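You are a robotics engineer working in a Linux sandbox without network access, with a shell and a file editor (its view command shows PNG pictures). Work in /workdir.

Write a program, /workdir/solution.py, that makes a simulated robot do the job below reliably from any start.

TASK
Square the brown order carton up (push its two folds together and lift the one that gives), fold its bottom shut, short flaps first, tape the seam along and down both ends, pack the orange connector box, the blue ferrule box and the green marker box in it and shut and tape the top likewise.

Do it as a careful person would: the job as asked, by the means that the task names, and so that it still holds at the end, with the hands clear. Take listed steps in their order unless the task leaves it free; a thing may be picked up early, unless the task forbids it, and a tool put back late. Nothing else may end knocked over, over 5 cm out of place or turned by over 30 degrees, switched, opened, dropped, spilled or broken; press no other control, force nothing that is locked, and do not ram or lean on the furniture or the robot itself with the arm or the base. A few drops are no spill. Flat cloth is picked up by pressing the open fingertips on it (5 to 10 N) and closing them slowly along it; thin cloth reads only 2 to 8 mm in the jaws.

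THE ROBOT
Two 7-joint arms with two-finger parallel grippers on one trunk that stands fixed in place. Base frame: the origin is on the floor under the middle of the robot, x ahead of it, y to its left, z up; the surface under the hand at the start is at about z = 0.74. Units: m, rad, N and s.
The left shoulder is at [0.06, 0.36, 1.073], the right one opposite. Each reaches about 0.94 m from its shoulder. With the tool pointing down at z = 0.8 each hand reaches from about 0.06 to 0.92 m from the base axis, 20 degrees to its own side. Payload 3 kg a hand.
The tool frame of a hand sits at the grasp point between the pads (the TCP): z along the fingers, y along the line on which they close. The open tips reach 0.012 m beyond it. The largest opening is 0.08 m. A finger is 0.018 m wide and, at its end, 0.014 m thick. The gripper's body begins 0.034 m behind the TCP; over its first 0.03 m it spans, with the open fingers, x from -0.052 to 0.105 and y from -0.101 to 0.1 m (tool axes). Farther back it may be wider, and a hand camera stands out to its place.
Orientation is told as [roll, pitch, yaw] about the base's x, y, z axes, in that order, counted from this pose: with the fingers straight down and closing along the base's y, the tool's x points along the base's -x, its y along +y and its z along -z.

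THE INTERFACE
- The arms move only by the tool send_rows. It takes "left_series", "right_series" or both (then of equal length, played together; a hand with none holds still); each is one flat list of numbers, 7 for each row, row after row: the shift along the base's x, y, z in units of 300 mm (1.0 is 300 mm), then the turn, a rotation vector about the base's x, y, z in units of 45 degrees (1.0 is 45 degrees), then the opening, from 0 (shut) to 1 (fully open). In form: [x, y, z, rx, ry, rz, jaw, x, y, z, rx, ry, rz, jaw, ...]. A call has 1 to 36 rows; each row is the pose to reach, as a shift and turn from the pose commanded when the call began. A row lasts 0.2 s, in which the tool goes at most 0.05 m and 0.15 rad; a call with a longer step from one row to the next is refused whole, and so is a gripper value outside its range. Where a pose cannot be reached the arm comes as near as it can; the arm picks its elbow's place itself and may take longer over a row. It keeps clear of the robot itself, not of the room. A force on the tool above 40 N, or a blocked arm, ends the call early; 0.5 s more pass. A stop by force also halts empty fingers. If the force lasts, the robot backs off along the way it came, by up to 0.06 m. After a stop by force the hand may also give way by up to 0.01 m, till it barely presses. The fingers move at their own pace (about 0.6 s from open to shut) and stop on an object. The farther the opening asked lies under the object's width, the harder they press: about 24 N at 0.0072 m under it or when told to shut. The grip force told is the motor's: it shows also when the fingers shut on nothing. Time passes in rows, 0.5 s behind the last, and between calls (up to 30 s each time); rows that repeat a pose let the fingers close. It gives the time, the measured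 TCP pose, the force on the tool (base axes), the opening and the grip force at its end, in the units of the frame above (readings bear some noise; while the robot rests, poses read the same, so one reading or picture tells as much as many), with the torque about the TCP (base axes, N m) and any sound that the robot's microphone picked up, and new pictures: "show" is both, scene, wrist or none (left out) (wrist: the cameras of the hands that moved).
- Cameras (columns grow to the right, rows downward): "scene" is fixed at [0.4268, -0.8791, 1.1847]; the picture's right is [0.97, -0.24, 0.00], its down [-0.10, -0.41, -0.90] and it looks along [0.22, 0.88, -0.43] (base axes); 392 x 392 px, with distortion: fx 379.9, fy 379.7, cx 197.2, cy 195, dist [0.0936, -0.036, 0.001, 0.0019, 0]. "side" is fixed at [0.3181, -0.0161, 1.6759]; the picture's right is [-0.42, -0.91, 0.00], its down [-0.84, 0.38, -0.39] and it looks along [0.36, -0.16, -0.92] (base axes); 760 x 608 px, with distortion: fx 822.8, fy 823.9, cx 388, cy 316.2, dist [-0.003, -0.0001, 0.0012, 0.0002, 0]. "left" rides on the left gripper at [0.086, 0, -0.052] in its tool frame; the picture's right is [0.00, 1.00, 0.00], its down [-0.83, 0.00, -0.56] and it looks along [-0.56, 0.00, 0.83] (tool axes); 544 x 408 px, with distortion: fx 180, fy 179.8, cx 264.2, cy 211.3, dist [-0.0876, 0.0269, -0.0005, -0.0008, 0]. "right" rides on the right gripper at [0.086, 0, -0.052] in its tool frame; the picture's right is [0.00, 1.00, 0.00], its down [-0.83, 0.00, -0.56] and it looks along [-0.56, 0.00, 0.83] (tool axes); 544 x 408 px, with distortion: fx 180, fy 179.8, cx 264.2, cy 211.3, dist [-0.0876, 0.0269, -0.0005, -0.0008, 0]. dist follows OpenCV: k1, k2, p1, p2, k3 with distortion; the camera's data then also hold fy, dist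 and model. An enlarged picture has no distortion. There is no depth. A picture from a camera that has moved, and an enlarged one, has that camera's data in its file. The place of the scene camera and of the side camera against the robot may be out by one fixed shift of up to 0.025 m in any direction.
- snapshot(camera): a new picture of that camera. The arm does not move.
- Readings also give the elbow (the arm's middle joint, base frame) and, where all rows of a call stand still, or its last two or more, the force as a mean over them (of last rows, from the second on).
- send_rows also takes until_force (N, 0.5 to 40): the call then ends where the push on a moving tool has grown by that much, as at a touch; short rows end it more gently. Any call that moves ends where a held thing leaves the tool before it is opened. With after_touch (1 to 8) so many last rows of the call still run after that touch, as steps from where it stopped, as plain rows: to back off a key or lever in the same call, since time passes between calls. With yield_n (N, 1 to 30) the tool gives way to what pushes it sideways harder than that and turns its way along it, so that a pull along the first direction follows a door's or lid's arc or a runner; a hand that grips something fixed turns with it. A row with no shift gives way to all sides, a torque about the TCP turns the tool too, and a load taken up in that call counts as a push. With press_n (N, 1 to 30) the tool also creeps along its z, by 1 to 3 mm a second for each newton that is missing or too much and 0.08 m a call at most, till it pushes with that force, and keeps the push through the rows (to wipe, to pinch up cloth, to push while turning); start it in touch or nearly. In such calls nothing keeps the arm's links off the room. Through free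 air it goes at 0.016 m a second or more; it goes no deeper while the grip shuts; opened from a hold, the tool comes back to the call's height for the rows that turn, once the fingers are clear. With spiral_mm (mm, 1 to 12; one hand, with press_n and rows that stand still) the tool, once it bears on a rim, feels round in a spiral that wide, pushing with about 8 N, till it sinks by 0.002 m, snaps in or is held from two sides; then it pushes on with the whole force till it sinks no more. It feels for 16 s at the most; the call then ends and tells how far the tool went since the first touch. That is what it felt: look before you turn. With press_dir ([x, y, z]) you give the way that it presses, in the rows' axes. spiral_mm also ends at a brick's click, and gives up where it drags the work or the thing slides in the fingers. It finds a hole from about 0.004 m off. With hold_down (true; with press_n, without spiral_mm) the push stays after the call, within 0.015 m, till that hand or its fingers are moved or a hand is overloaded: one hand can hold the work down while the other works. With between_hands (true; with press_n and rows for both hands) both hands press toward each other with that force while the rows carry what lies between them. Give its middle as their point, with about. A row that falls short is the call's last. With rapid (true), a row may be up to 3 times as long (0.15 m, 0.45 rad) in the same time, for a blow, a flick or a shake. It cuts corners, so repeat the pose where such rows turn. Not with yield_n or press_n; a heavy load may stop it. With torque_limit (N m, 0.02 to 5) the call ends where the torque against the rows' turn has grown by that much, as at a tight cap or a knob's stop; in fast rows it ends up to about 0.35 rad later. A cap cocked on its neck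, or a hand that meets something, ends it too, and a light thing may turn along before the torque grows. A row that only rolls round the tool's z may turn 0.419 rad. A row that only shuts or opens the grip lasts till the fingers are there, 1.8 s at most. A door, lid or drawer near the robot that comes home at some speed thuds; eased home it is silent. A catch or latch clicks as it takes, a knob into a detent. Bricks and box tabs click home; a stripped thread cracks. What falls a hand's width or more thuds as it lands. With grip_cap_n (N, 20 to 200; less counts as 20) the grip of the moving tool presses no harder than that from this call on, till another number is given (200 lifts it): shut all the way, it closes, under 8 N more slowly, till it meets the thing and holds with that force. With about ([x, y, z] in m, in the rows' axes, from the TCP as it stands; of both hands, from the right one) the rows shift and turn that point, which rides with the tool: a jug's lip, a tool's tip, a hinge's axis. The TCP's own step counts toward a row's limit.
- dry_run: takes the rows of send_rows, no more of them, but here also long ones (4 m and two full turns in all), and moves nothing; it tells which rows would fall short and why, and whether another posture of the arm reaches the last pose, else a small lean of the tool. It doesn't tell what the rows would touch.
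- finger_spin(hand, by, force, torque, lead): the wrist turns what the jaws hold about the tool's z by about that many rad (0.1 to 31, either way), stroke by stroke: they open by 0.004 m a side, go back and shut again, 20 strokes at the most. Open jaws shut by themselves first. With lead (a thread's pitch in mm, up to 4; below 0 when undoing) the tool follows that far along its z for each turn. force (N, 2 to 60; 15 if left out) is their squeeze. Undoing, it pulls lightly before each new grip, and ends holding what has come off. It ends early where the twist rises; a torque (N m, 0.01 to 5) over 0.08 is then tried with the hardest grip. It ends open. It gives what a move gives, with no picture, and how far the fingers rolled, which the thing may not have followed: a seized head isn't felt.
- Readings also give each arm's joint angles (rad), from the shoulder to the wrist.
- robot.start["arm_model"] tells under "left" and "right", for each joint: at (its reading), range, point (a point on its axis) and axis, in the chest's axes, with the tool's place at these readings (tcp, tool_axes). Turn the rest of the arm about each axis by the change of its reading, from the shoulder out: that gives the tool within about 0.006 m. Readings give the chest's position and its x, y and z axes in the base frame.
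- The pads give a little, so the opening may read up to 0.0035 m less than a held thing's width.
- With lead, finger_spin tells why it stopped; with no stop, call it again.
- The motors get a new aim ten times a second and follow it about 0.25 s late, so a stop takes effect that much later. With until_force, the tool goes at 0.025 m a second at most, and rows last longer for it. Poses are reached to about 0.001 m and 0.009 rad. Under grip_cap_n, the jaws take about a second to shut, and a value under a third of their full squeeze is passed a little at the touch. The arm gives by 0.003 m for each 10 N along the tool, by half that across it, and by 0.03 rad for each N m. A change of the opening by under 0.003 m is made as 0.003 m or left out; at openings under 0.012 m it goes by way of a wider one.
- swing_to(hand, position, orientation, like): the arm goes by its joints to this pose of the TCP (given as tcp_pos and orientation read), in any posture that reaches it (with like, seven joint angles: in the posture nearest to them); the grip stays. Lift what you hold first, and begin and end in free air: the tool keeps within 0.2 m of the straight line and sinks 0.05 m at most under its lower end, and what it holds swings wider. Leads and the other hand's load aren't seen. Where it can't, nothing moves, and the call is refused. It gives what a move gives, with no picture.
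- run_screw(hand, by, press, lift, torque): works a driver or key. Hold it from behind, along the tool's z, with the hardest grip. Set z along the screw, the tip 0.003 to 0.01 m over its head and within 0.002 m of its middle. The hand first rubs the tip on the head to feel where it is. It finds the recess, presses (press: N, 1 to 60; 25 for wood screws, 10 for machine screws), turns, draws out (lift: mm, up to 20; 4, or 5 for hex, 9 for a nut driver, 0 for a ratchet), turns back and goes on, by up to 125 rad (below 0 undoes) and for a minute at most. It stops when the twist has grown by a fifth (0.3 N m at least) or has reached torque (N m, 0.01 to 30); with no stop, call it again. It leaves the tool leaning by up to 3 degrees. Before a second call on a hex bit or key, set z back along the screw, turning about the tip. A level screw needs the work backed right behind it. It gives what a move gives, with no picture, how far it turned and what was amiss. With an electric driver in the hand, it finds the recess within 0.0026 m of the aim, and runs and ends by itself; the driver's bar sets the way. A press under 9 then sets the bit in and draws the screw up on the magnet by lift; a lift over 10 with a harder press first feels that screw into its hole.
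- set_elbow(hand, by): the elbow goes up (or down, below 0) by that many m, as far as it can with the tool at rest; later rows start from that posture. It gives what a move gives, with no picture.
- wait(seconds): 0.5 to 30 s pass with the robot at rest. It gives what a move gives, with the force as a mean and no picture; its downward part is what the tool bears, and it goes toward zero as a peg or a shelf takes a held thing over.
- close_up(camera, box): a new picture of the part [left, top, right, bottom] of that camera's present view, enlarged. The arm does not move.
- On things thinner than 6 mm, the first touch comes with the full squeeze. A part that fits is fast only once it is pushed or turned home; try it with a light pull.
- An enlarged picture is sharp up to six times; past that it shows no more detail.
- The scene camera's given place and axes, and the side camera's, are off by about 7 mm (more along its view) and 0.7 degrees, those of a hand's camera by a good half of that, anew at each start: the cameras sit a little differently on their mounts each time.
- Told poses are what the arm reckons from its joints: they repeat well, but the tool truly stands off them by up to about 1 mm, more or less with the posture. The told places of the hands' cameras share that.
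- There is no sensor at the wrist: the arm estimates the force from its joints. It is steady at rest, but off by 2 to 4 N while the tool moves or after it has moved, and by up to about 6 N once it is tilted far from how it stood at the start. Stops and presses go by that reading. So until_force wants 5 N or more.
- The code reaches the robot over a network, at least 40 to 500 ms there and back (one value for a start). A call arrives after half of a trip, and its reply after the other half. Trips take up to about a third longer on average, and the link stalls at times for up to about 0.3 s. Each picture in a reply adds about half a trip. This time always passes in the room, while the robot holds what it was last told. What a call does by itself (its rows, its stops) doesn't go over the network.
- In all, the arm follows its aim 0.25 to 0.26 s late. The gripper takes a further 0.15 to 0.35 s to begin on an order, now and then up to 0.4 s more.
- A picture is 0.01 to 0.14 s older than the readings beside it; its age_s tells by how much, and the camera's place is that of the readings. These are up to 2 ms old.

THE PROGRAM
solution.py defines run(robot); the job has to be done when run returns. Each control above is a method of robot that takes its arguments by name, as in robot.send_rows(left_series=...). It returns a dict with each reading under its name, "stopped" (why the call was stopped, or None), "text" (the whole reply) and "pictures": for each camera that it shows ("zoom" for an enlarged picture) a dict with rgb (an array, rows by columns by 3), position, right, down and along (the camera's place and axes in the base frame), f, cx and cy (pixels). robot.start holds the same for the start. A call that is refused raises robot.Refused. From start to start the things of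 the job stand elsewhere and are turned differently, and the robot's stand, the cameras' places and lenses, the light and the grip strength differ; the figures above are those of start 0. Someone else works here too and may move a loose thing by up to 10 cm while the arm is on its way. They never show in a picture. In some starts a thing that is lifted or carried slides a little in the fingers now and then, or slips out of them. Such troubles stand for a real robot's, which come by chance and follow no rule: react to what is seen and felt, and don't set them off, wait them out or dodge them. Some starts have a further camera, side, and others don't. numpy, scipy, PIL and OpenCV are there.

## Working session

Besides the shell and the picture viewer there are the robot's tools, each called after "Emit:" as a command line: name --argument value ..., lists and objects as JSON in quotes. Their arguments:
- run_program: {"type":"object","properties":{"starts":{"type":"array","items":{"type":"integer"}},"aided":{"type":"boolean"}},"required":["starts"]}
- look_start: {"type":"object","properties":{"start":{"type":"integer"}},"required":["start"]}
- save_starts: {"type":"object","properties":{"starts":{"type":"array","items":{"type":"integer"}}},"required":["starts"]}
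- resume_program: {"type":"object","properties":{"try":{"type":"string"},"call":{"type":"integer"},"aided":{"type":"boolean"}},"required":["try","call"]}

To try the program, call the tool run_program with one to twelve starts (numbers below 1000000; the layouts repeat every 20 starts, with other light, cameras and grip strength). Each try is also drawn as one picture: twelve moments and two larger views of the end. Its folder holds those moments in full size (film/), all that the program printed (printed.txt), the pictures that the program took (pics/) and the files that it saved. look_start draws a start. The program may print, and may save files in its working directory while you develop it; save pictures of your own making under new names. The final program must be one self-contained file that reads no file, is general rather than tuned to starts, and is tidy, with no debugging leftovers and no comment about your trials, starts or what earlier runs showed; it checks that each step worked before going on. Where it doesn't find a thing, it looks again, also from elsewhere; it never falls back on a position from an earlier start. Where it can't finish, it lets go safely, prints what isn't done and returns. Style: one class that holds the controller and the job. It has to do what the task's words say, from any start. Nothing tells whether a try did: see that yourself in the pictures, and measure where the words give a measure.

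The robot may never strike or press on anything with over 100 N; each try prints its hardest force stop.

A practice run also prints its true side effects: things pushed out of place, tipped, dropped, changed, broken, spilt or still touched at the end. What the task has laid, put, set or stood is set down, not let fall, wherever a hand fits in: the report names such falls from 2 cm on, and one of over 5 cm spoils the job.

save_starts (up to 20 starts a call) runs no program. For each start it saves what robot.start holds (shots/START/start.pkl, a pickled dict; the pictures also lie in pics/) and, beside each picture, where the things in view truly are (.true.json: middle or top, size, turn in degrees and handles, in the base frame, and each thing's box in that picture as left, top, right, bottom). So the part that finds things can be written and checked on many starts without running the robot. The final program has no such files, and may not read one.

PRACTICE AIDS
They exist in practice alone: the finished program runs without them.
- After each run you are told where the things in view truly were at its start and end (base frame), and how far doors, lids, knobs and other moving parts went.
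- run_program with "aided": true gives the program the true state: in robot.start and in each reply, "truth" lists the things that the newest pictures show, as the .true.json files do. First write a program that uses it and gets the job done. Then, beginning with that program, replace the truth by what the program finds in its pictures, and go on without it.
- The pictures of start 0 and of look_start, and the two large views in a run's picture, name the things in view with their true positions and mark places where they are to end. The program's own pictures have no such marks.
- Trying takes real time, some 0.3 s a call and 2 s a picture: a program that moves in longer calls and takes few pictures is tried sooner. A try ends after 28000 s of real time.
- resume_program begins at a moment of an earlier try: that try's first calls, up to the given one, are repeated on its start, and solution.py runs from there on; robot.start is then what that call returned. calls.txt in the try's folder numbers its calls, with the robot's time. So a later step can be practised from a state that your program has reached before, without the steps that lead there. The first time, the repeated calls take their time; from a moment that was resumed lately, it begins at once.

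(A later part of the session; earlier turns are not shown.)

```bash
cd /workdir && awk '/live from/{f=1} f' runs/072_start135/log.txt | sed 's/_sq<erect//; s/(the readings.*//; s/  */ /g' | awk '!/^#.*\|l p[^|]*$/ || /stopped/' | cut -c1-170 | head -40
```

```text
======== live from here 44
 V13 flat [0.471 0.018] -90.1 [0.471 0.018] -90
#45 t70 go<_sq |l p[0.472 0.22 0.754] e[ 0.3 5.8 -0.6] F[ 0. 14. 0.] |r p[ 0.471 -0.18 0.758] e[ 0.6 -4.9 -0.2] F[ -1. -12. 0.] 
#46 t72 go<_sq |l p[0.472 0.233 0.812] |r p[ 0.471 -0.196 0.812] 
#47 t75 go<_sq |l p[0.472 0.219 0.754] e[-0.1 5.3 -0.8] F[ 0. 15. -0.] |r p[ 0.471 -0.18 0.758] e[ 0.3 -5.1 -0.7] F[ -0. -15. 1.] 
#48 t76 go<_sq |l p[0.472 0.232 0.812] |r p[ 0.471 -0.196 0.812] 
#49 t79 go<_sq |l p[0.472 0.219 0.754] e[ 0.2 5.3 -0.7] F[ 0. 13. -1.] |r p[ 0.471 -0.18 0.758] e[ 0.4 -5. -0.4] F[ -1. -15. 1.] 
#50 t81 go<_sq |l p[0.471 0.232 0.812] |r p[ 0.471 -0.195 0.812] 
#51 t84 go<_sq |l p[0.472 0.219 0.754] e[ 0.4 5.2 -0.7] F[-0. 14. 1.] |r p[ 0.471 -0.18 0.758] e[-0.1 -5.1 -0.7] F[ -0. -16. 1.] 
#52 t86 go<_sq |l p[0.471 0.232 0.812] |r p[ 0.471 -0.195 0.813] 
#53 t88 go<_sq |l p[0.472 0.22 0.754] e[ 0.5 5.6 -0.6] F[-1. 13. 0.] |r p[ 0.471 -0.18 0.758] e[ 0.2 -4.5 -0.2] F[ -1. -14. 0.] 
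#54 t90 go<_sq |l p[0.471 0.233 0.812] |r p[ 0.471 -0.196 0.812] 
 h 0.006 [-0.9, -0.5, 0.5] [0.4714, 0.2392, 0.7564]
 h 0.0045 [-0.8, -0.7, 0.9] [0.4715, 0.2391, 0.7549]
 h 0.0037 [-0.7, -0.1, 1.3] [0.4715, 0.2392, 0.754]
 h 0.003 [-0.5, -0.1, 3.1] [0.4716, 0.2392, 0.7536]
 h 0.002 [-0.7, -0.1, 4.3] [0.4716, 0.2392, 0.7536]
 h 0.001 [-1.5, 0.0, 6.9] [0.4716, 0.2392, 0.7536]
 h 0.0 [-2.2, 0.1, 9.7] [0.4716, 0.2392, 0.7536]
 h -0.001 [-3.0, 0.1, 12.5] [0.4716, 0.2392, 0.7536]
#64 t109 retreat<let_go |l p[0.472 0.238 1.101] |r p[ 0.471 -0.195 1.1 ] 
Stopped: end. Not done: square the carton up, fold the bottom, tape the bottom, turn the carton over, pack the boxes, fold the top, tape the top.
```

```bash
cd /workdir && f() { sed 's/<tape_near_half//; s/<gun_is_home//; s/; the commanded.*//; s/(the readings.*//; s/  */ /g; s/\] \(-\?[0-9]*\) \[.*/] \1/' | cut -c1-150; }; awk '/taped True/{n++} n>=3' runs/071_start142/log.txt | awk '/taped False/{m++} m<1' | grep "handle\|tape_along\|tape_down\| carton\|grip_gun" | f | tail -19; cat dev/t18.py | head -30
```

```text
 V49 carton [0.501 0.119] 102.6 d[ 1. -1.] 1.5 [ 4. 90. 93. 90. 90.] cpu0.1
 V50 carton [0.499 0.118] 13.6 d[-1. -2.] 1.6 [ 2. 90. 93. 90. 93.] cpu0.1
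#263 t710 grip_gun<take_gun |r p[ 0.529 -0.561 0.767] w21.8 g33 M[ 0.1 -0.1 0. ] 
 V52 handle 10.8 mm 1.0 deg
 V53 handle 7.3 mm 3.2 deg
 V54 handle 8.1 mm 2.2 deg
#269 t723 tape_along |r p[0.489 0.115 1.05 ] w21.8 g33 M[-0.3 0.3 -0.3] 
#270 t729 tape_along |r p[0.409 0.096 1.036] e[ 0.7 0.2 -18.2] F[ 0. -0. 6.] w21.8 g33 M[ 0. -0.1 -0.2] heard: rip, rip, rip 
#271 t737 tape_down |l p[0.638 0.151 0.858] |r p[0.256 0.059 0.974] e[-0.3 -0.2 -3.3] w21.8 g33 M[-0.1 0.4 -0.2] 
#272 t741 tape_down |l p[0.626 0.149 0.826] |r p[0.218 0.049 0.918] e[-0.5 -0.7 -3.5] w21.8 g33 M[-0.2 0.2 -0.1] 
#273 t742 tape_down |r p[0.218 0.05 0.916] w21.8 g33 M[-0.4 0.4 -0.1] 
#274 t748 tape_down |r p[0.229 0.053 0.876] e[9.5 2.7 0. ] F[-10. -3. -0.] w22.4 g32 M[-0.6 0.9 -0. ] 
#275 t750 tape_down |r p[0.301 0.07 0.957] e[2.5 0.5 0.2] F[-7. -4. -3.] w22.4 g33 M[-0.2 0.8 -0.2] heard: snap 
#276 t753 tape_down |l p[0.64 0.152 0.95 ] |r p[ 0.41 -0.079 1.034] e[4.1 0.5 0.3] w21.8 g33 M[-0.1 0.3 -0.2] 
 V56 carton [0.5 0.125] 11.2 d[1. 6.] -2.4 [ 1. 90. 90. 90. 90.] cpu0.1
exec(open('/workdir/dev/t13.py').read().split('for run in')[0])
ims=[]
for run in sys.argv[1:]:
    run,*only=run.split(':')
    for l in open('/workdir/runs/%s/log.txt'%run):
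        m=re.search(r'V(\d+) taped (\w+)',l)
        if not m or only and m[1] not in only[0].split(','): continue
        (tag,kind,pics,st,T,r),=load('%s/views/%03d_*'%(run,int(m[1]))); s=Off(); s.__dict__.update(st); s.pics=list(pics); s.overlook=lambda *a:V
        V=s.look(*HANDS); s.find_carton(90,90)
        top, ahead, left = s.axes(s.height)
        line = np.array([*(top - ahead * place for place in np.linspace(0, EDGE - 0.01, 12)),*(top - ahead * EDGE - Z * drop for drop in np.linspace(0.012, LEG - 0.012, 4))])
        w = sample(V[1:], 'warmth', line[:, None] + left * np.array([-0.009, 0.009, -0.05, 0.05])[:, None])
        print(tag[:10],m[2],s.near_half_taped(V[1:]),((w[:,:2].min(1)-w[:,2:].mean(1))*100).round().astype(int))
        im=overlay(pics[1:],V[1:],[('card',placed(carton_model(s.height,0,90,90,90,90),*s.centre[:2],s.heading)[0][1])],tag[:10]+m[2])[0]; ims.append(im)
sheet(ims,5,310,330)
```

```bash
cd /workdir; cat src/head.py; cat src/ctrl.py
```

```text
"""Squares a folding carton up, tapes its bottom, packs three boxes into it and tapes its top.

Everything is found in the pictures of the two hand cameras, by fitting shape models to them.
Lengths are in metres and angles in degrees, in the robot's base frame.
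"""
from contextlib import contextmanager, suppress
from functools import partial
from itertools import product

import cv2
import numpy as np
from scipy.ndimage import binary_closing
from scipy.spatial.transform import Rotation
from scipy.stats import theilslopes

HANDS = ('left', 'right')
X, Y, Z = np.eye(3)
TABLE = 0.74
FAST, BRISK, EASY, SLOW, CREEP = 0.048, 0.03, 0.016, 0.009, 0.005    # way of the tool in one row
ROW_TURN = 0.145                                                     # turn in one row (rad)
OPENING = 0.08

# The carton, from its middle to the middle of its walls' board.
HALF_LONG, HALF_SHORT, FLAP, BOARD = 0.112, 0.082, 0.08, 0.004
DEPTH, EDGE = 0.1, HALF_LONG + BOARD / 2
LEG = 0.046    # how far the tape goes down an end wall
FLAT_HALF, SLOT = np.array([0.19, 0.13]), -0.03
BOXES = {'green marker box': (0.1, 0.048, 0.032),
         'blue ferrule box': (0.08, 0.05, 0.036),
         'orange connector box': (0.09, 0.052, 0.04)}
# In the order of packing: the hand's lean, the place along the carton and the hand's height at letting go.
PACKING = (('green marker box', 30, 0.06, 0.049), ('blue ferrule box', -25, -0.05, 0.053),
           ('orange connector box', 0, 0.003, 0.054))

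# The tape gun in its own frame: x from the handle to the nose, z along the roller.
GUN_HALF_WIDTH, HANDLE_WIDTH, ROLLER_RADIUS = 0.029, 0.022, 0.0125
GUN_GRIP, ROLL, ROLLER = np.array([(-0.037, -0.017, -0.002), (0.0364, 0.0093, 0), (0.14, -0.05, 0)])
# How it may lie: its turn about its length, its pitch, the height of its middle and the place for the fingers.
GUN_LIES = {'right face': (0, 0, 0.029, GUN_GRIP),
            'wrong face': (180, -4, 0.027, (-0.056, 0.017, -0.008)),
            'edge, roll up': (90, -7, 0.046, (0.035, 0, 0.061)),
            'edge, nose up': (-90, -20, 0.048, (0.037, 0, 0.061)),
            'edge, handle up': (-90, 49, 0.087, (-0.076, 0, 0.17))}

# Places that both arms reach well.
FLAT_PLACE = np.array([0.47, 0.02, TABLE])
WORK_PLACE, WORK_HEADING = np.array([0.5, 0.12, TABLE]), 12
PACK_PLACE, SIDE_PLACE = np.array([0.465, 0.11, TABLE]), np.array([0.48, 0.25, TABLE])
REST = {'left': np.array([0.45, 0.28, 1.08]), 'right': np.array([0.45, -0.28, 1.08])}
MAKE_WAY, HAND_OVER = np.array([0.44, -0.66, 1.08]), np.array([0.47, -0.18, 1.08])
GUN_WAY, GUN_SPOT = np.array([0.44, -0.25, TABLE + 0.15]), np.array([0.44, -0.26, TABLE])
SHOULDERS = {'left': np.array([0.06, 0.36, TABLE]), 'right': np.array([0.06, -0.36, TABLE])}    # seen from above
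WRIST_MIDDLE = {'left': -70, 'right': 70}    # the yaw at which the last joint is in mid-range
ELBOW_OUT = (-0.2, 0.8, 0.6, 1.5, 0.0, 1.6, -2.5)    # joint angles, the same for either arm
LEVEL_HAND = (0.3, 0.4, -0.2, 2.4, 1.8, 1.4, -0.5)
PARKING = [np.array([x, 0.325, TABLE]) for x in (0.8, 0.72, 0.64)]
LEFT_SIDE, RIGHT_SIDE = (0.52, 0.18), (0.52, -0.5)    # middles of the table that each hand serves
OUTLOOK = {'left': ((0.3, -0.05, 0), (0.7, 0.45, 2)), 'right': ((0.3, -0.65, 0), (0.6, -0.15, 2))}

# How far a guess may be off: a thing's x, y and heading; a camera's place and turn (rad) on its mount.
SPREADS, MOUNT_SPREADS = (0.02, 0.02, 15), (0.002, 0.002, 0.005, 0.004, 0.004, 0.004)


def turn(axis, degrees):
    return Rotation.from_rotvec(np.asarray(axis) * np.radians(degrees)).as_matrix()


def rotvec(rotation):
    return Rotation.from_matrix(rotation).as_rotvec()


def along(heading):
    return turn(Z, heading) @ X


def over(point, height=0.0):
    """The point at a height over the table that lies straight above or below a given one."""
    return np.array([point[0], point[1], TABLE + height])


def wrap(angle, period=360):
    return (angle + period / 2) % period - period / 2


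def frame(z, x):
    return np.column_stack([x, np.cross(z, x), z])


def upright(yaw=0):
    """The tool with its fingers down; at yaw 0 they close along y and the camera is behind."""
    return frame(-Z, -along(yaw))


def leaning(toward, lean, camera=-1, down=-Z):
    """The tool with its fingers tipped from `down` to `toward`; camera=1 puts the camera ahead."""
    sin, cos = np.sin(np.radians(lean)), np.cos(np.radians(lean))
    return frame(toward * sin + down * cos, camera * (toward * cos - down * sin))


def wrist_turn(hand, start, goal):
    """The turn from one attitude of the tool to another; a wide one goes the way round that the wrist allows."""
    swing = rotvec(goal @ start.T)
    if abs(swing[2]) > 2.3:
        yaw = wrap(np.degrees(np.arctan2(-start[1, 0], -start[0, 0])) - WRIST_MIDDLE[hand])
        if abs(yaw + np.degrees(swing[2])) > 180:
            return swing * (1 - 2 * np.pi / np.linalg.norm(swing))
    return swing


def to(position=None, rotation=None, jaw=None, pace=FAST):
    """A waypoint; what is left out stays as it was."""
    return position, rotation, jaw, pace


def tip_at(point, rotation, camera=-1, pace=FAST):
    """A waypoint that puts the leading edge of the open fingertips on a point."""
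    return to(point - rotation @ (0.009 * camera, 0, 0.012), rotation, 1, pace)


def on_flap(hinge, inward, angle, radius, gap):
    """A point over the outer face of a flap that is folded inward from upright by `angle`."""
    sin, cos = np.sin(np.radians(angle)), np.cos(np.radians(angle))
    return hinge + inward * (radius * sin - gap * cos) + Z * (radius * cos + gap * sin)


GUN_HOLD = upright(0)    # the tool's axes in the gun's frame


class CartonPacker:
    """Controller and job. A step that fails raises RuntimeError, a slip InterruptedError."""

    def __init__(self, robot):
        self.robot = robot
        self.reading = robot.start
        self.heard = ''
        self.aim = {hand: (*self.pose(hand), 1.0) for hand in HANDS}
        self.failures = RuntimeError, InterruptedError, robot.Refused
        self.mounts = {hand: np.zeros(6) for hand in HANDS}
        self.boxes, self.sizes = {}, dict(BOXES)    # where each box is, and its size as it lies
        self.gun = self.gun_home = self.gun_in_hand = None
        self.gun_lie = 'right face'
        self.centre = self.heading = self.height = None    # of the carton
        self.flaps = np.zeros(4)

    # ---------------------------------------------------------------- controller

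    def pose(self, hand):
        rotation = Rotation.from_euler('xyz', self.reading[hand + '_orientation']).as_matrix()
        return np.array(self.reading[hand + '_tcp_pos']), rotation @ upright()

    def width(self, hand):
        return self.reading[hand + '_grip_width']

    def adopt_pose(self, hands):
        """Takes the measured pose for the commanded one, as the robot does after a stop or a press."""
        for hand in hands:
            self.aim[hand] = (*self.pose(hand), self.aim[hand][2])

    def send(self, series, **options):
        self.reading = self.robot.send_rows(**{hand + '_series': rows for hand, rows in series.items()}, **options)
        text, stopped = self.reading['text'], self.reading['stopped']
        self.heard += ' '.join(line for line in text.splitlines() if line.startswith('heard'))
        if stopped or 'press_n' in options or 'out of reach' in text:
            self.adopt_pose(series)
        if stopped and 'left the tool' in stopped:
            raise InterruptedError(stopped)
        if stopped and 'until_force' not in options:
            raise RuntimeError(stopped)

    @staticmethod
    def rows_through(starts, paths):
        """Straight rows through each path's waypoints; all paths pass their n-th waypoint together."""
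        now, rows = dict(starts), {key: [] for key in paths}
        for index in range(max(map(len, paths.values()))):
            legs, count = {}, 1
            for key, path in paths.items():
                *goal, pace = path[index] if index < len(path) else to()
                goal = [old if new is None else new for old, new in zip(now[key], goal)]
                legs[key] = goal[0] - now[key][0], wrist_turn(key, now[key][1], goal[1]), goal[2]
                need = max(np.linalg.norm(legs[key][0]) / pace, np.linalg.norm(legs[key][1]) / ROW_TURN)
                count = max(count, int(np.ceil(need - 1e-6)))
            for key, (shift, swing, jaw) in legs.items():
                position, rotation, _ = now[key]
                rows[key] += [(position + shift * part, Rotation.from_rotvec(swing * part).as_matrix() @ rotation, jaw)
                              for part in np.arange(1, count + 1) / count]
                now[key] = rows[key][-1]
        return rows

    @staticmethod
    def as_series(rows, start):
        return [float(number) for position, rotation, jaw in rows
                for number in (*(position - start[0]) / 0.3, *rotvec(rotation @ start[1].T) / (np.pi / 4), jaw)]

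    def move(self, left=(), right=(), **options):
        """Leads the hands through their waypoints."""
        paths = {hand: path for hand, path in zip(HANDS, (left, right)) if path}
        self.heard = ''
        while any(paths.values()):
            rows = self.rows_through(self.aim, paths)
            count = min(36, *map(len, rows.values()))
            for hand in paths:
                turned = [np.linalg.norm(rotvec(row[1] @ self.aim[hand][1].T)) for row in rows[hand][:count]]
                count = next((index for index in range(1, count) if turned[index] > 2.9), count)
            series = {hand: self.as_series(rows[hand][:count], self.aim[hand]) for hand in paths}
            for hand in paths:
                self.aim[hand], paths[hand] = rows[hand][count - 1], [to(*row) for row in rows[hand][count:]]
            self.send(series, **options)

    def reach(self, hand, position, force=10):
        """Goes to a position feeling its way; tells whether it got there without a touch."""
        self.move(**{hand: [to(position, pace=EASY)]}, until_force=force)
        return not self.reading['stopped']

    def move_both(self, waypoints, inward, *settings):
        """Mirror-image moves: waypoints(inward, *setting) for the left hand, with -inward for the right."""
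        self.move(*([waypoints(side * inward, *setting) for setting in settings] for side in (1, -1)))

    def retreat(self):
        """Opens both hands and draws them back and up."""
        def way(position, rotation, _):
            clear = position - rotation[:, 2] * 0.04
            return [*[to(jaw=1)] * 4, to(clear, pace=EASY), to(over(clear, max(clear[2] - TABLE, 0.36)), pace=BRISK)]

        self.move(*(way(*self.aim[hand]) for hand in HANDS))

    def carry(self, middle, path, force):
        """Carries what is clamped between the hands; the path shifts and turns its middle."""
        start = (np.zeros(3), np.eye(3), 1.0)
        series = self.as_series(self.rows_through({'middle': start}, {'middle': path})['middle'], start)
        self.send({hand: series for hand in HANDS}, between_hands=True, press_n=force,
                  about=[float(number) for number in middle - self.pose('right')[0]])

    def swing(self, hand, position, rotation, posture):
        """Goes to a pose in free air by the joints, ending near the given posture."""
        self.reading = self.robot.swing_to(
            hand=hand, position=[float(number) for number in position], like=list(posture),
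            orientation=[float(number) for number in Rotation.from_matrix(rotation @ upright().T).as_euler('xyz')])
        self.adopt_pose([hand])
        if self.reading['stopped']:
            raise RuntimeError(self.reading['stopped'])

    def untwist(self, *hands):
        """Straight moves slowly wind the upper arm round; this brings the elbow back over the arm."""
        for hand in hands:
            joints = self.reading[hand + '_joint angles']
            if abs(joints[2]) > 0.4:
                self.swing(hand, *self.aim[hand][:2], (joints[0] + joints[2], 0, 0, 2.3, 0, 0.9, joints[6]))
```

```bash
cd /workdir; cat src/job.py
```

```text
    # ---------------------------------------------------------------- the small boxes

    def pick_box(self, name, least_lean):
        """Takes a box across its width with the left hand, looking again on the way down; returns place and lean."""
        for attempt in range(6):
            centre, heading = self.boxes[name]
            x, y, _ = centre - SHOULDERS['left']
            lean = np.interp(np.hypot(x, y), (0.25, 0.35), (30, 0))    # the arm cannot fold up any nearer
            handy = np.degrees(np.arctan2(y, x)) if lean else -75
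            heading = handy + wrap(heading - handy, 180)
            hold = leaning(-along(heading), lean, 1)
            back = hold[:, 2] * -0.13
            level = max(back[2], self.aim['left'][0][2] - TABLE)
            self.move([to(over(centre + back, level), hold, 1), to(centre + back)])
            self.find_box(name)
            (centre, seen), (_, width, height), lean = self.boxes[name], self.sizes[name], max(lean, least_lean)
            if np.linalg.norm(self.aim['left'][0] - centre - back) > 0.03:
                continue
            grip = centre + Z * (height - np.interp(lean, (0, 17), (0.011, 0.002)))
            jaw = (width + (0.015 if attempt < 2 else 0.009)) / OPENING
            self.move([to(centre + Z * (height + 0.028), leaning(-along(heading + wrap(seen - heading, 180)), lean, 1), jaw)])
            if self.reach('left', grip) and self.box_between_fingers(name):
                self.move([to(jaw=0)])
                if abs(self.width('left') - width) < 0.008:
                    return grip, lean
            self.move([to(jaw=jaw), to(grip + Z * 0.1)])
        raise RuntimeError('could not take the ' + name)

    def carry_box(self, name, path):
        """Leads the held box along a path and tells whether it stayed in the hand; if not, finds it."""
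        try:
            self.move(path)
            return True
        except InterruptedError:
            self.boxes[name] = over(self.aim['left'][0]), self.boxes[name][1]
            self.move([to(over(self.aim['left'][0], 0.3), jaw=1)])
            self.find_box(name)
            return False

    def park_box(self, name):
        def room(place):
            return min(np.linalg.norm(place - centre) for other, (centre, _) in self.boxes.items() if other != name)

        grip, lean = self.pick_box(name, 0)
        place = next((place for place in PARKING if room(place) > 0.075), max(PARKING, key=room))
        goal = place + Z * (grip[2] - TABLE + 0.001)
        self.boxes[name] = place, -90
        return self.carry_box(name, [to(grip + Z * 0.05), to(goal + Z * 0.05, leaning(Y, lean, 1)), to(goal + Z * 0.008),
                                     to(goal, pace=SLOW), to(jaw=0.88), to(goal + Z * 0.09)])

    def clear_work_place(self):
        for name in sorted(BOXES, key=lambda name: np.linalg.norm(self.boxes[name][0] - PARKING[1])):
            self.repeat(partial(self.park_box, name), 'could not set the %s aside' % name)

    # ---------------------------------------------------------------- squaring up

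    def lay_flat_carton(self):
        """Slides the flat carton before the robot, with the fold that gives to the right."""
        def press(inward, part, height, pace):
            spot = turn(Z, swing * part) @ inward
            return to(self.centre + (FLAT_PLACE - self.centre) * part - spot * reach + Z * (height + 0.012),
                      leaning(spot, 0), 0, pace)

        for _ in range(7):
            self.find_flat_carton()
            swing = wrap(-90 - self.heading)
            if abs(swing) < 4 and np.linalg.norm(self.centre - FLAT_PLACE) < 0.02:
                return
            swing = np.clip(swing, -50, 50)
            inward = along(-90 - swing / 2)
            reach = 1 / np.max(np.abs(turn(Z, -self.heading) @ inward)[:2] / (FLAT_HALF - 0.035))
            self.move_both(press, inward, (0, 0.09, FAST), (0, 0.02, FAST), (0, 0.007, CREEP),
                           (0.5, 0.007, EASY), (1, 0.007, EASY), (1, 0.06, FAST))
            self.centre, self.heading = FLAT_PLACE, self.heading + swing
        raise RuntimeError('could not slide the flat carton into place')

    def square_up(self):
        """Pushes the folds together, lifts the one that gives and folds it past square to tire the creases."""
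        self.lay_flat_carton()
        right = along(self.heading)
        floor = self.centre - right * 0.08    # middle of the wall that stays on the table

        def stop(place, height, lean, pace=FAST):
            return tip_at(floor + right * place + Z * height, leaning(right, lean), pace=pace)

        def fold(place, height, lean, pace=FAST):
            return tip_at(floor + right * place + Z * height, leaning(-right, lean), pace=pace)

        def lift(angle, bite, sag, lean, pace=SLOW):
            sin, cos = np.sin(np.radians(angle)), np.cos(np.radians(angle))
            return fold(0.11 + 0.16 * cos - bite, 0.003 + 0.16 * sin - sag, lean, pace)

        self.move([stop(-0.125, 0.06, 0), stop(-0.122, 0.015, 8), stop(-0.122, 0.0037, 8, CREEP),
                   stop(-0.105, 0.0037, 8, 0.003)],
                  [fold(0.285, 0.06, 0), fold(0.282, 0.015, 8), fold(0.282, 0.008, 8), fold(0.263, 0.008, 8)])
        self.move([to()] * 5 + [stop(-0.108, 0.009, 20), stop(-0.11, 0.015, 33), to()],
                  [lift(8, 0.007, 0, 8), lift(15, 0.005, 0.001, 8), lift(25, 0.002, 0.002, 8), lift(35, 0, 0.003, 8),
                   lift(45, -0.002, 0.004, 8), lift(60, -0.003, 0.005, 0), lift(75, -0.004, 0.006, -8),
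                   lift(88, -0.005, 0.006, -17)])
        self.move([stop(-0.2, 0.05, 30), stop(-0.25, 0.18, 10)])
        self.move(right=[*(lift(angle, -0.005, 0.005, -17, 0.012) for angle in (100, 115, 126)),
                         *(lift(angle, -0.012, 0.001, -17, EASY) for angle in (115, 100, 85)),
                         lift(70, -0.012, 0.001, -10, EASY), lift(60, -0.03, -0.04, 0, BRISK)])
        self.centre = floor + right * 0.01
        found = self.fit_carton(self.overlook(self.centre, 0.33), sleeve_model, (60,), (15,))
        return found is not None and found[0] > 45

    # ---------------------------------------------------------------- handling the carton

    def axes(self, height=0.0):
        """The carton's middle at a height, its long axis (away from the robot) and its short one (to the left)."""
        return self.centre + Z * height, along(self.heading), along(self.heading + 90)

    @staticmethod
    def clamp(axis, inward, middle, half, roll, lean, pace=FAST):
        """A hand lying nearly level against a wall, rolled about the axis between the hands."""
        return tip_at(middle - inward * half, leaning(inward, lean, 1, turn(axis, roll) @ -Z), 1, pace)

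    def level_hands(self, axis, middle):
        """Brings both hands, lying nearly level, to either side above a point."""
        for hand, side in zip(HANDS, (1, -1)):
            self.swing(hand, *self.clamp(axis, side * axis, middle + Z * 0.1, 0.19, 45, 65)[:2], LEVEL_HAND)

    def stand_up(self):
        """Squeezes the lying sleeve square and stands it on its top flaps."""
        right = along(self.heading)
        middle, goal = self.centre + Z * 0.09, FLAT_PLACE + (0.03, 0.06, 0.1315)
        shift, clamp = goal - middle, partial(self.clamp, right)
        self.level_hands(right, middle)
        self.move_both(clamp, right, (middle + Z * 0.01, 0.16, 45, 77),
                       (middle, 0.14, 45, 77, EASY), (middle, 0.11, 45, 77, CREEP))
        self.carry(middle, [to(Z * 0.04, pace=EASY), to(Z * 0.08, turn(right, -30), pace=0.02),
                            to(shift / 2 + Z * 0.06, turn(right, -60), pace=0.02),
                            to(shift + Z * 0.02, turn(right, -90), pace=0.02), to(shift + Z * 0.004, pace=SLOW)], 15)
        self.move_both(clamp, right, (goal, 0.109, -45, 77, 0.003), (goal, 0.122, -45, 77, CREEP),
                       (goal, 0.17, -45, 77), (goal + Z * 0.12, 0.2, -45, 50))
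        self.centre, self.heading = on_table((*goal[:2], self.heading + 180))
        self.height = FLAP + DEPTH + 0.0055
        self.find_carton(0, 0)

    def turn_by_flap(self):
        """Takes the carton by its near long flap, which still stands up, and turns it to the work place."""
        def flap(part, rise, pace):
            heading = self.heading + (WORK_HEADING - self.heading) * part
            centre = self.centre + (WORK_PLACE - self.centre) * part
            return to(centre + along(heading + 90) * HALF_SHORT + Z * (self.height + FLAP - 0.022 + rise),
                      upright(heading - 180), pace=pace)

        self.move([to(*flap(0, 0.06, FAST)[:2], 0.6), flap(0, 0, BRISK), to(jaw=0)], [to(REST['right'])])
        turned = self.width('left') > 0.001
        with suppress(InterruptedError):
            if turned:
                self.move([flap(0, 0.003, FAST), *(flap(part, 0.003, EASY) for part in (0.25, 0.5, 0.75, 1)), flap(1, 0, FAST)])
        self.move([to(jaw=0.6), to(self.aim['left'][0] + Z * 0.06)])
        if turned:
            position, rotation, _ = self.aim['left']
            self.heading = np.degrees(np.arctan2(rotation[1, 0], rotation[0, 0]))
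            self.centre = over(position) - along(self.heading + 90) * HALF_SHORT
        self.find_carton(0, 0)
        return np.linalg.norm(self.centre - WORK_PLACE) < 0.035 and abs(self.heading - WORK_HEADING) < 12

    def shift(self, place):
        """Cages two opposite corners in the open fingers and slides the carton toward a place and the work heading."""
        swing = WORK_HEADING - self.heading
        if np.linalg.norm(self.centre - place) < 0.02 and abs(swing) < 7:
            return True
        swing /= 1 + abs(swing) // 105
        half = np.array([HALF_LONG, HALF_SHORT, 0]) + BOARD / 2

        def cage(signs, part, gap, rise, pace):
            rotation = turn(Z, self.heading + swing * part)
            corner = self.centre + (place - self.centre) * part + rotation @ (signs * half)
            inward = -rotation @ signs / np.sqrt(2)
            return to(corner + inward * (0.031 - gap) + Z * (self.height - 0.014 + rise), leaning(inward, 0), 1, pace)

        corners = [np.array([x, y, 0]) for x in (1, -1) for y in (1, -1)]
        leftmost = max(corners, key=lambda signs: Y @ turn(Z, self.heading + swing / 2) @ (signs * half))
        self.move_both(cage, leftmost, (0, 0.016, 0.1, FAST), (0, 0.016, 0, BRISK), (0, 0.001, 0, CREEP),
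                       *((part, 0.001, 0, EASY) for part in np.arange(1, 7) / 6), (1, 0.012, 0, SLOW), (1, 0.016, 0.1, FAST))
        self.centre, self.heading = place, self.heading + swing
        self.find_carton(*self.flaps[:2])
        return False

    def slide_carton(self, place):
        self.repeat(partial(self.shift, place), 'could not slide the carton into place', 6)

    def turn_over(self):
        """Rolls the carton onto its far end and on onto its taped bottom."""
        middle, ahead, left = self.axes(0.125)
        right, clamp = -left, partial(self.clamp, -left)

        def roll(middle, goal):
            shift = goal - middle
            self.carry(middle, [to(Z * 0.03, pace=EASY), to(Z * 0.055, turn(right, -30), pace=0.02),
                                to(shift / 2 + Z * 0.058, turn(right, -60), pace=0.02),
                                to(shift + Z * 0.02, turn(right, -90), pace=0.02),
                                to(shift + Z * 0.004, pace=SLOW)], 12)

        self.level_hands(right, middle)
        self.move_both(clamp, right, (middle, 0.13, 45, 77),
                       (middle, 0.1, 45, 77, EASY), (middle, 0.081, 45, 77, CREEP))
        on_end = PACK_PLACE + Z * 0.1145
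        roll(middle, on_end)
        middle, goal = on_end - ahead * 0.012 + Z * 0.015, PACK_PLACE + Z * 0.071 + ahead * 0.015
        self.move_both(clamp, right, (on_end, 0.08, -45, 77, 0.003), (on_end, 0.1, -45, 77, CREEP))
        self.adopt_pose(HANDS)
        self.move_both(clamp, right, (on_end + Z * 0.02, 0.11, -45, 77), (middle + Z * 0.02, 0.11, 22, 77),
                       (middle + Z * 0.02, 0.11, 90, 77), (middle, 0.1, 90, 77, EASY), (middle, 0.081, 90, 77, CREEP))
        roll(middle, goal)
        self.move_both(clamp, right, (goal, 0.08, 0, 77, 0.003), (goal, 0.1, 0, 77, CREEP), (goal, 0.13, 0, 77),
                       (goal + Z * 0.18, 0.19, -30, 50))
        self.centre, self.height = PACK_PLACE, DEPTH + 0.008
        self.find_carton(0, 0)

    # ---------------------------------------------------------------- the flaps

    def long_flap(self, inward, angle, radius, pace=SLOW):
        """A waypoint with both fingertips on the outside of a long flap."""
        hinge, rotation = self.centre + Z * (self.height - 0.0045) - inward * HALF_SHORT, leaning(inward, 40)
        return to(on_flap(hinge, inward, angle, radius, 0.0135) - rotation[:, 2] * 0.003, rotation, 1, pace)

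    def bend_flaps(self, waypoints, axis, way, short, long):
        """Both hands bend the two flaps across an axis, till the short and the long flaps stand about as given."""
        for _ in range(3):
            try:
                self.move_both(waypoints, -self.axes()[axis], *way)
            except RuntimeError:
                self.retreat()
            self.find_carton(short, long)
            if max(abs(self.flaps - (short, long) * 2)) < 20:
                return
        raise RuntimeError('the flaps do not stay as they are bent')

    def press_long_flaps(self, *approach):
        """Creases both long flaps down; they spring back half way."""
        self.bend_flaps(self.long_flap, 2, [*approach, (75, 0.055), (90, 0.055), (90, 0.055),
                                            (60, 0.056, 0.02), (30, 0.06, 0.02), (0, 0.13, FAST)], 90, 43)

    def fold_bottom(self):
        """Folds the short flaps in, so far that they stay down, and then the long flaps over them."""
        def short_flap(inward, angle, radius, lean=12, pace=SLOW):
            fingers = leaning(inward, lean)[:, 2]
            tip = on_flap(self.centre + Z * (self.height - 0.0085) - inward * HALF_LONG, inward, angle, radius, 0.01)
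            return to(tip + leaning(inward, lean)[:, 0] * 0.047 - fingers * 0.004,
                      frame(fingers, np.cross(inward, Z)), 1, pace)

        way = [(-30, 0.11, 12, FAST), (-15, 0.06, 12, BRISK), (0, 0.06), (30, 0.058), (60, 0.05), (90, 0.045), (110, 0.042),
               (130, 0.04, 6), (150, 0.037, 3), (160, 0.035, 0), (168, 0.035, 0), (140, 0.035, 3, EASY),
               (100, 0.04, 8, EASY), (70, 0.04, 12, EASY), (30, 0.05, 12, BRISK), (0, 0.12, 12, FAST)]
        self.bend_flaps(short_flap, 1, way, 90, 0)
        self.press_long_flaps((-15, 0.17, FAST), (-40, 0.12, FAST), (-20, 0.06, BRISK), (0, 0.06), (20, 0.06), (40, 0.058), (60, 0.056))

    def spread_top(self):
        """Bends the top flaps outward, so that a hand gets down to the carton's floor."""
        def inside(half, inward, angle, radius, gap=0.0125, pace=SLOW):
< truncated lines 257-275 >
...f.axes(self.height)
        hold = top + left * 0.04
        reach = [(-50, 0.15, FAST), (-75, 0.11, FAST)]
        rise = [(-72, 0.062, EASY), (-45, 0.06), (-20, 0.06), (0, 0.06), (20, 0.06), (40, 0.058), (60, 0.056), (72, 0.055)]
        self.move([to(hold + Z * 0.14, frame(-Z, left), 1), to(hold + Z * 0.07), to(hold + Z * 0.006, pace=SLOW)],
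                  [self.long_flap(left, *setting) for setting in reach])
        self.move(right=[self.long_flap(left, *setting) for setting in rise])
        self.move([to(hold + left * 0.015 + Z * 0.1, pace=BRISK), *(self.long_flap(-left, *setting) for setting in reach + rise)])
        self.press_long_flaps()

    # ---------------------------------------------------------------- packing

    def pack_box(self, name, lean, place, height):
        """Sets a box on the carton's floor; the hand leans to clear the end walls."""
        floor, ahead, left = self.axes()
        offset = self.boxes[name][0] - floor
        if abs(offset @ ahead) < HALF_LONG and abs(offset @ left) < HALF_SHORT:
            print('the %s slipped out of the fingers into the carton' % name)
            return True
        grip, held = self.pick_box(name, 17)
        goal = floor + ahead * place + left * 0.005 + Z * (height + self.sizes[name][2] - BOXES[name][2])
        hold = turn(left, -lean) @ leaning(left, held, 1)
        return self.carry_box(name, [
            to(grip + Z * 0.05), to(over(grip, 0.21)), to(goal + Z * 0.16, hold), to(goal + Z * 0.03),
            to(goal + Z * 0.01, pace=SLOW), to(goal, pace=CREEP), *[to(jaw=self.sizes[name][1] / OPENING + 0.11)] * 5,
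            to(goal - hold[:, 2] * 0.02, pace=EASY), to(goal + Z * 0.2)])

    def pack(self):
        self.spread_top()
        self.move(right=[to(REST['right'], upright())])
        for name, *setting in PACKING:
            self.repeat(partial(self.pack_box, name, *setting), 'could not pack the ' + name)
        missing = set(BOXES) - self.boxes_inside(self.find_carton(-44, -44))
        if missing:
            raise RuntimeError('not in the carton: ' + ', '.join(missing))

    # ---------------------------------------------------------------- the tape gun

    def gun_grip(self):
        """Where the fingers take the gun as it lies, and the same point in the gun's frame."""
        (centre, heading), grip = self.gun, np.array(GUN_LIES[self.gun_lie][-1])
        return centre + turn(Z, heading) @ grip + Z * GUN_HALF_WIDTH, grip

    def over_gun(self, hand):
        """Looks at the gun from above its handle; tells whether it still lies as it did."""
        place, heading = self.gun_grip()[0], self.gun[1]
        self.move(**{hand: [to(place + Z * 0.17, upright(heading), 1)]})
        self.find_gun(hand)
        return np.linalg.norm(self.gun_grip()[0] - place) < 0.03 and abs(wrap(self.gun[1] - heading)) < 30

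    def take_gun(self, hand):
        """Takes the gun by its handle or, if it stands on edge, by its top; tells whether the hand has it."""
        if not self.over_gun(hand):
            return False
        (place, grip), jaw = self.gun_grip(), 1 if 'edge' in self.gun_lie else 0.6
        self.move(**{hand: [to(place + Z * 0.055, upright(self.gun[1]), jaw)]})
        if self.reach(hand, place) and self.grip_gun(hand, grip):
            self.gun_home = self.gun_home or self.gun
            return True
        self.move(**{hand: [*[to(jaw=jaw)] * 3, to(place + Z * 0.1)]})
        return False

    def grip_gun(self, hand, grip):
        self.move(**{hand: [to(jaw=0)]})
        self.gun_in_hand = grip, GUN_HOLD
        return -0.004 < self.width(hand) - HANDLE_WIDTH < (0.04 if 'edge' in self.gun_lie else 0.004)

    def gun_at(self, roller, rotation, pace=FAST):
        """A waypoint that brings the gun's roller to a point, with the gun's axes as given."""
        grip, hold = self.gun_in_hand
        return to(roller + rotation @ (grip - ROLLER), rotation @ hold, pace=pace)

    def on_seam(self, place, height, pitch, pace=FAST, aside=0.0):
        """The roller by the seam: `place` counts toward the robot, and at pitch 90 the nose is down."""
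        top, ahead, left = self.axes(self.height)
        nose = turn(left, -pitch) @ -ahead
        return self.gun_at(top - ahead * place - left * aside + Z * height, frame(-left, nose), pace)

    def lay_gun_down(self, hand, centre, heading, *way, tilt=0):
        """Sets the gun on the table; one that stood on edge is tilted so far that it settles on a face."""
        rotation, jaw = turn(Z, heading) @ turn(X, tilt), min(self.width(hand) / OPENING + 0.33, 1)
        roller = centre + rotation @ (ROLLER + Z * GUN_HALF_WIDTH) + Z * GUN_HALF_WIDTH * np.sin(np.radians(tilt))
        self.move(**{hand: [*way, self.gun_at(roller + Z * 0.03, rotation, BRISK)]})
        self.reach(hand, self.gun_at(roller + Z * 0.002, rotation)[0], 15)
        self.move(**{hand: [*[to(jaw=jaw)] * 3, self.gun_at(roller + rotation @ Z * 0.12, rotation)]})
        self.gun = centre, heading

    def put_gun_back(self):
        self.lay_gun_down('right', *self.gun_home, to(GUN_WAY, upright(self.gun_home[1])))

    def pass_gun(self):
        """The left hand, which holds the gun from its wrong face, hands it to the right one nose down."""
        grip = HAND_OVER + Z * 0.033
        self.move([to(GUN_WAY, upright(45)), to(HAND_OVER, frame(-Y, Z))])
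        self.move(right=[to(grip - Y * 0.2, frame(Y, Z), 0.8), to(grip - Y * 0.06), to(grip, pace=EASY)])
        if not self.grip_gun('right', GUN_GRIP - X * 0.052):
            raise RuntimeError('could not pass the tape gun on')
        self.move([*[to(jaw=0.8)] * 5, to(HAND_OVER + Y * 0.1, pace=BRISK), to(REST['left'], upright())])
        self.gun_lie = 'right face'

    def make_room_for_gun(self):
        """Slides the carton aside if the gun lies so near it that a hand could not come down there."""
        floor, _, left = self.axes()
        if (floor - self.gun_grip()[0]) @ left < HALF_SHORT + 0.14:
            self.find_carton(90, 90)
            self.slide_carton(SIDE_PLACE)

    def gun_is_home(self):
        """Tells whether the gun lies as it was found; if not, brings it nearer to that.

        The left hand helps where the gun lies on its wrong face, too near for the right arm or turned away from it.
        """
        place, heading = self.gun_grip()[0], wrap(self.gun[1] - 30) + 30
        handy = self.gun_lie != 'wrong face' and heading > -55 and np.linalg.norm(place - SHOULDERS['right']) > 0.31
        hand = 'right' if handy or heading > 40 or place[1] < -0.4 else 'left'
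        if hand == 'left':
            self.move([to(HAND_OVER)], [to(MAKE_WAY, upright())])
            self.untwist(*HANDS)
        elif not self.over_gun(hand):
            return False
        (centre, heading), home = self.gun, self.gun_home
        if self.gun_lie == 'right face' and np.linalg.norm(centre - home[0]) < 0.025 and abs(wrap(heading - home[1])) < 15:
            return True
        if self.take_gun(hand):
            with self.minding_gun():
                lifted = self.aim[hand][0] + Z * 0.03
                self.move(**{hand: [to(lifted, pace=BRISK), to(np.minimum(lifted, GUN_SPOT + (0.06, 0, 1)), pace=BRISK)]})
                if (hand, self.gun_lie) == ('left', 'wrong face'):
                    self.pass_gun()
                    self.put_gun_back()
                elif (hand, self.gun_lie) == ('right', 'right face'):
                    self.lay_gun_down(hand, *home)
                else:
                    self.lay_gun_down(hand, GUN_SPOT, 0, tilt=50 if hand == 'right' and 'edge' in self.gun_lie else 0)
        if hand == 'left':
            self.move([to(over(self.aim[hand][0], 0.34)), to(REST[hand], upright())])
            self.untwist(*HANDS)
        return False

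    @contextmanager
    def minding_gun(self):
        """If the gun slips out of a hand, takes both hands clear and looks where it fell."""
        try:
            yield
        except InterruptedError as slip:
            below = over(self.aim['left' if 'left hand' in str(slip) else 'right'][0])
            self.move(*([to(self.aim[hand][0] + (0, side * 0.06, 0.1), jaw=1), to(REST[hand], upright())]
                        for hand, side in zip(HANDS, (1, -1))))
            self.untwist(*HANDS)
            self.gun = below, self.gun[1]
            self.find_gun('right')
            self.make_room_for_gun()

    # ---------------------------------------------------------------- taping

    def hold_flaps(self):
        """The left hand presses both long flaps down at the far end, a finger on each."""
        top, ahead, _ = self.axes(self.height)
        self.swing('left', top + ahead * 0.098 + Z * 0.17, leaning(-ahead, 45), ELBOW_OUT)
        self.move([to(top + ahead * 0.098 + Z * height, None, jaw, pace) for height, jaw, pace in (
            (0.058, 1, FAST), (0.032, 0.85, SLOW), (0.017, 0.7, SLOW), (0.008, 0.6, CREEP))])

    def roller_on_seam(self):
        """Where the roller is, as place and height in the terms of on_seam."""
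        top, ahead, _ = self.axes(self.height)
        (position, rotation, _), (grip, hold) = self.aim['right'], self.gun_in_hand
        roller = position + rotation @ hold.T @ (ROLLER - grip)
        return (top - roller) @ ahead, (roller - top)[2]

    def bring_gun(self, allowed):
        """Carries the gun gently to the carton's side; lays it back if it tips farther than allowed in the fingers."""
        self.repeat(partial(self.take_gun, 'right'), 'could not take the tape gun')
        lifted, at_first = self.aim['right'][0] + Z * 0.04, self.handle_in_fingers()
        for way in ([to(lifted, pace=SLOW), to(GUN_WAY, pace=0.02)], [self.on_seam(0.05, 0.045, 115, EASY, 0.15)]):
            self.move(right=way)
            rise, tip = self.handle_in_fingers() - at_first
            self.gun_in_hand = GUN_GRIP - turn(Y, -tip) @ Z * rise, turn(Y, -tip) @ GUN_HOLD
            if tip > allowed:
                self.put_gun_back()
                self.move(right=[to(REST['right'], upright())])
                self.untwist('right')
                return False
        return True

    def tape_along(self):
        """Rolls tape on from beyond the seam's middle to its near end."""
        seam = self.on_seam
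        self.move(right=[seam(0.02, 0.04, 112), seam(-0.025, 0.033, 112, BRISK), seam(-0.025, 0.026, 112, SLOW)])
        self.move(right=[to()] * 14 + [seam(0.005, 0.026, 97, SLOW), seam(EDGE - 0.009, 0.026, 97, SLOW)],
                  press_n=11, press_dir=[0, 0, -1])
        self.gun_in_hand[0][0] -= self.roller_on_seam()[1] - ROLLER_RADIUS

    def tape_down(self):
        """Leads the tape round the edge and down the near wall while the left hand backs the far one, and cuts it."""
        top, ahead, _ = self.axes(self.height)
        seam = self.on_seam

        def back(gap, height, pace):
            return tip_at(top + ahead * (EDGE + gap) + Z * height, leaning(-ahead, 45), pace=pace)

        def corner(angle, radius):
            sin, cos = np.sin(np.radians(angle)), np.cos(np.radians(angle))
            return seam(EDGE + radius * sin, radius * cos, 97 + 69 * angle / 90, CREEP)

        self.move([to(), back(-0.02, 0.025, EASY), back(0.014, 0.012, EASY), back(0.012, -0.024, EASY),
                   back(0.001, -0.024, CREEP)],
                  [corner(0, 0.013), corner(30, 0.014), corner(60, 0.015), corner(90, 0.016)])
        self.adopt_pose(['right'])
        self.move(right=[seam(EDGE + 0.015, -0.006, 166, CREEP)])
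        self.move(right=[to()] * 15 + [seam(EDGE + 0.015, -LEG, 166, 0.004), to()],
                  press_n=13, press_dir=[float(number) for number in ahead])
        wall = self.roller_on_seam()[0] + 0.003
        for last in (129, 121, 113):
            self.move(right=[*(seam(wall, -LEG, last + more) for more in (16, 8, 0)), to()])
            if 'snap' in self.heard:
                break
        self.move([back(0.015, -0.024, EASY), back(0.015, 0.1, FAST)],
                  [seam(0.15, -LEG, 130, EASY), seam(0.15, 0.01, 105), seam(0.08, 0.02, 120, aside=0.17)])
        self.adopt_pose(HANDS)

    def tape_near_half(self):
        """Lays one strip and puts the gun back; tells whether the strip shows on the seam and the wall."""
        self.slide_carton(WORK_PLACE)
        self.move(right=[to(REST['right'])])
        self.hold_flaps()
        with self.minding_gun():
            if any(map(self.bring_gun, (6, 8, 10, 20))):
                self.tape_along()
                self.tape_down()
                self.put_gun_back()
        self.repeat(self.gun_is_home, 'could not put the tape gun back', 10)
        self.move(right=[to(REST['right'], upright())])
        self.slide_carton(WORK_PLACE)
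        return self.near_half_taped(self.find_carton(90, 90, back=0.08)[1:])

    def tape(self):
        """One strip toward each end, with a half turn of the carton between them; they overlap in the middle."""
        for half_turn in (0, 180):
            self.heading += half_turn
            self.repeat(self.tape_near_half, 'the tape does not stick', 6)

    # ---------------------------------------------------------------- the whole job

    @staticmethod
    def repeat(step, complaint, tries=4):
        """Repeats a step till it tells that it has worked."""
        if not any(step() for _ in range(tries)):
            raise RuntimeError(complaint)

    def erect(self):
        self.survey()
        self.clear_work_place()
        self.repeat(self.square_up, 'the carton does not open')
        self.stand_up()
        self.repeat(self.turn_by_flap, 'could not turn the carton to the work place')

    def let_go(self):
        """Sets down what the hands hold and takes them clear."""
        for hand in HANDS:
            with suppress(*self.failures):
                self.adopt_pose([hand])
                if self.width(hand) > 0.015 and self.reading[hand + '_grasp_force'] > 10:
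                    if hand == 'right':
                        self.move(right=[to(self.aim[hand][0] + Z * 0.05, pace=EASY)])
                        self.put_gun_back()
                    else:
                        self.reach(hand, over(self.aim[hand][0], 0.02))
        with suppress(*self.failures):
            self.retreat()

    def run(self):
        steps = [('square the carton up', self.erect), ('fold the bottom', self.fold_bottom), ('tape the bottom', self.tape),
                 ('turn the carton over', self.turn_over), ('pack the boxes', self.pack),
                 ('fold the top', self.fold_top), ('tape the top', self.tape)]
        for index, (_, step) in enumerate(steps):
            try:
                step()
            except self.failures as trouble:
                self.let_go()
                print('Stopped: %s. Not done: %s.' % (trouble, ', '.join(name for name, _ in steps[index:])))
                return
        print('The carton is packed and taped.')


def run(robot):
    CartonPacker(robot).run()
```

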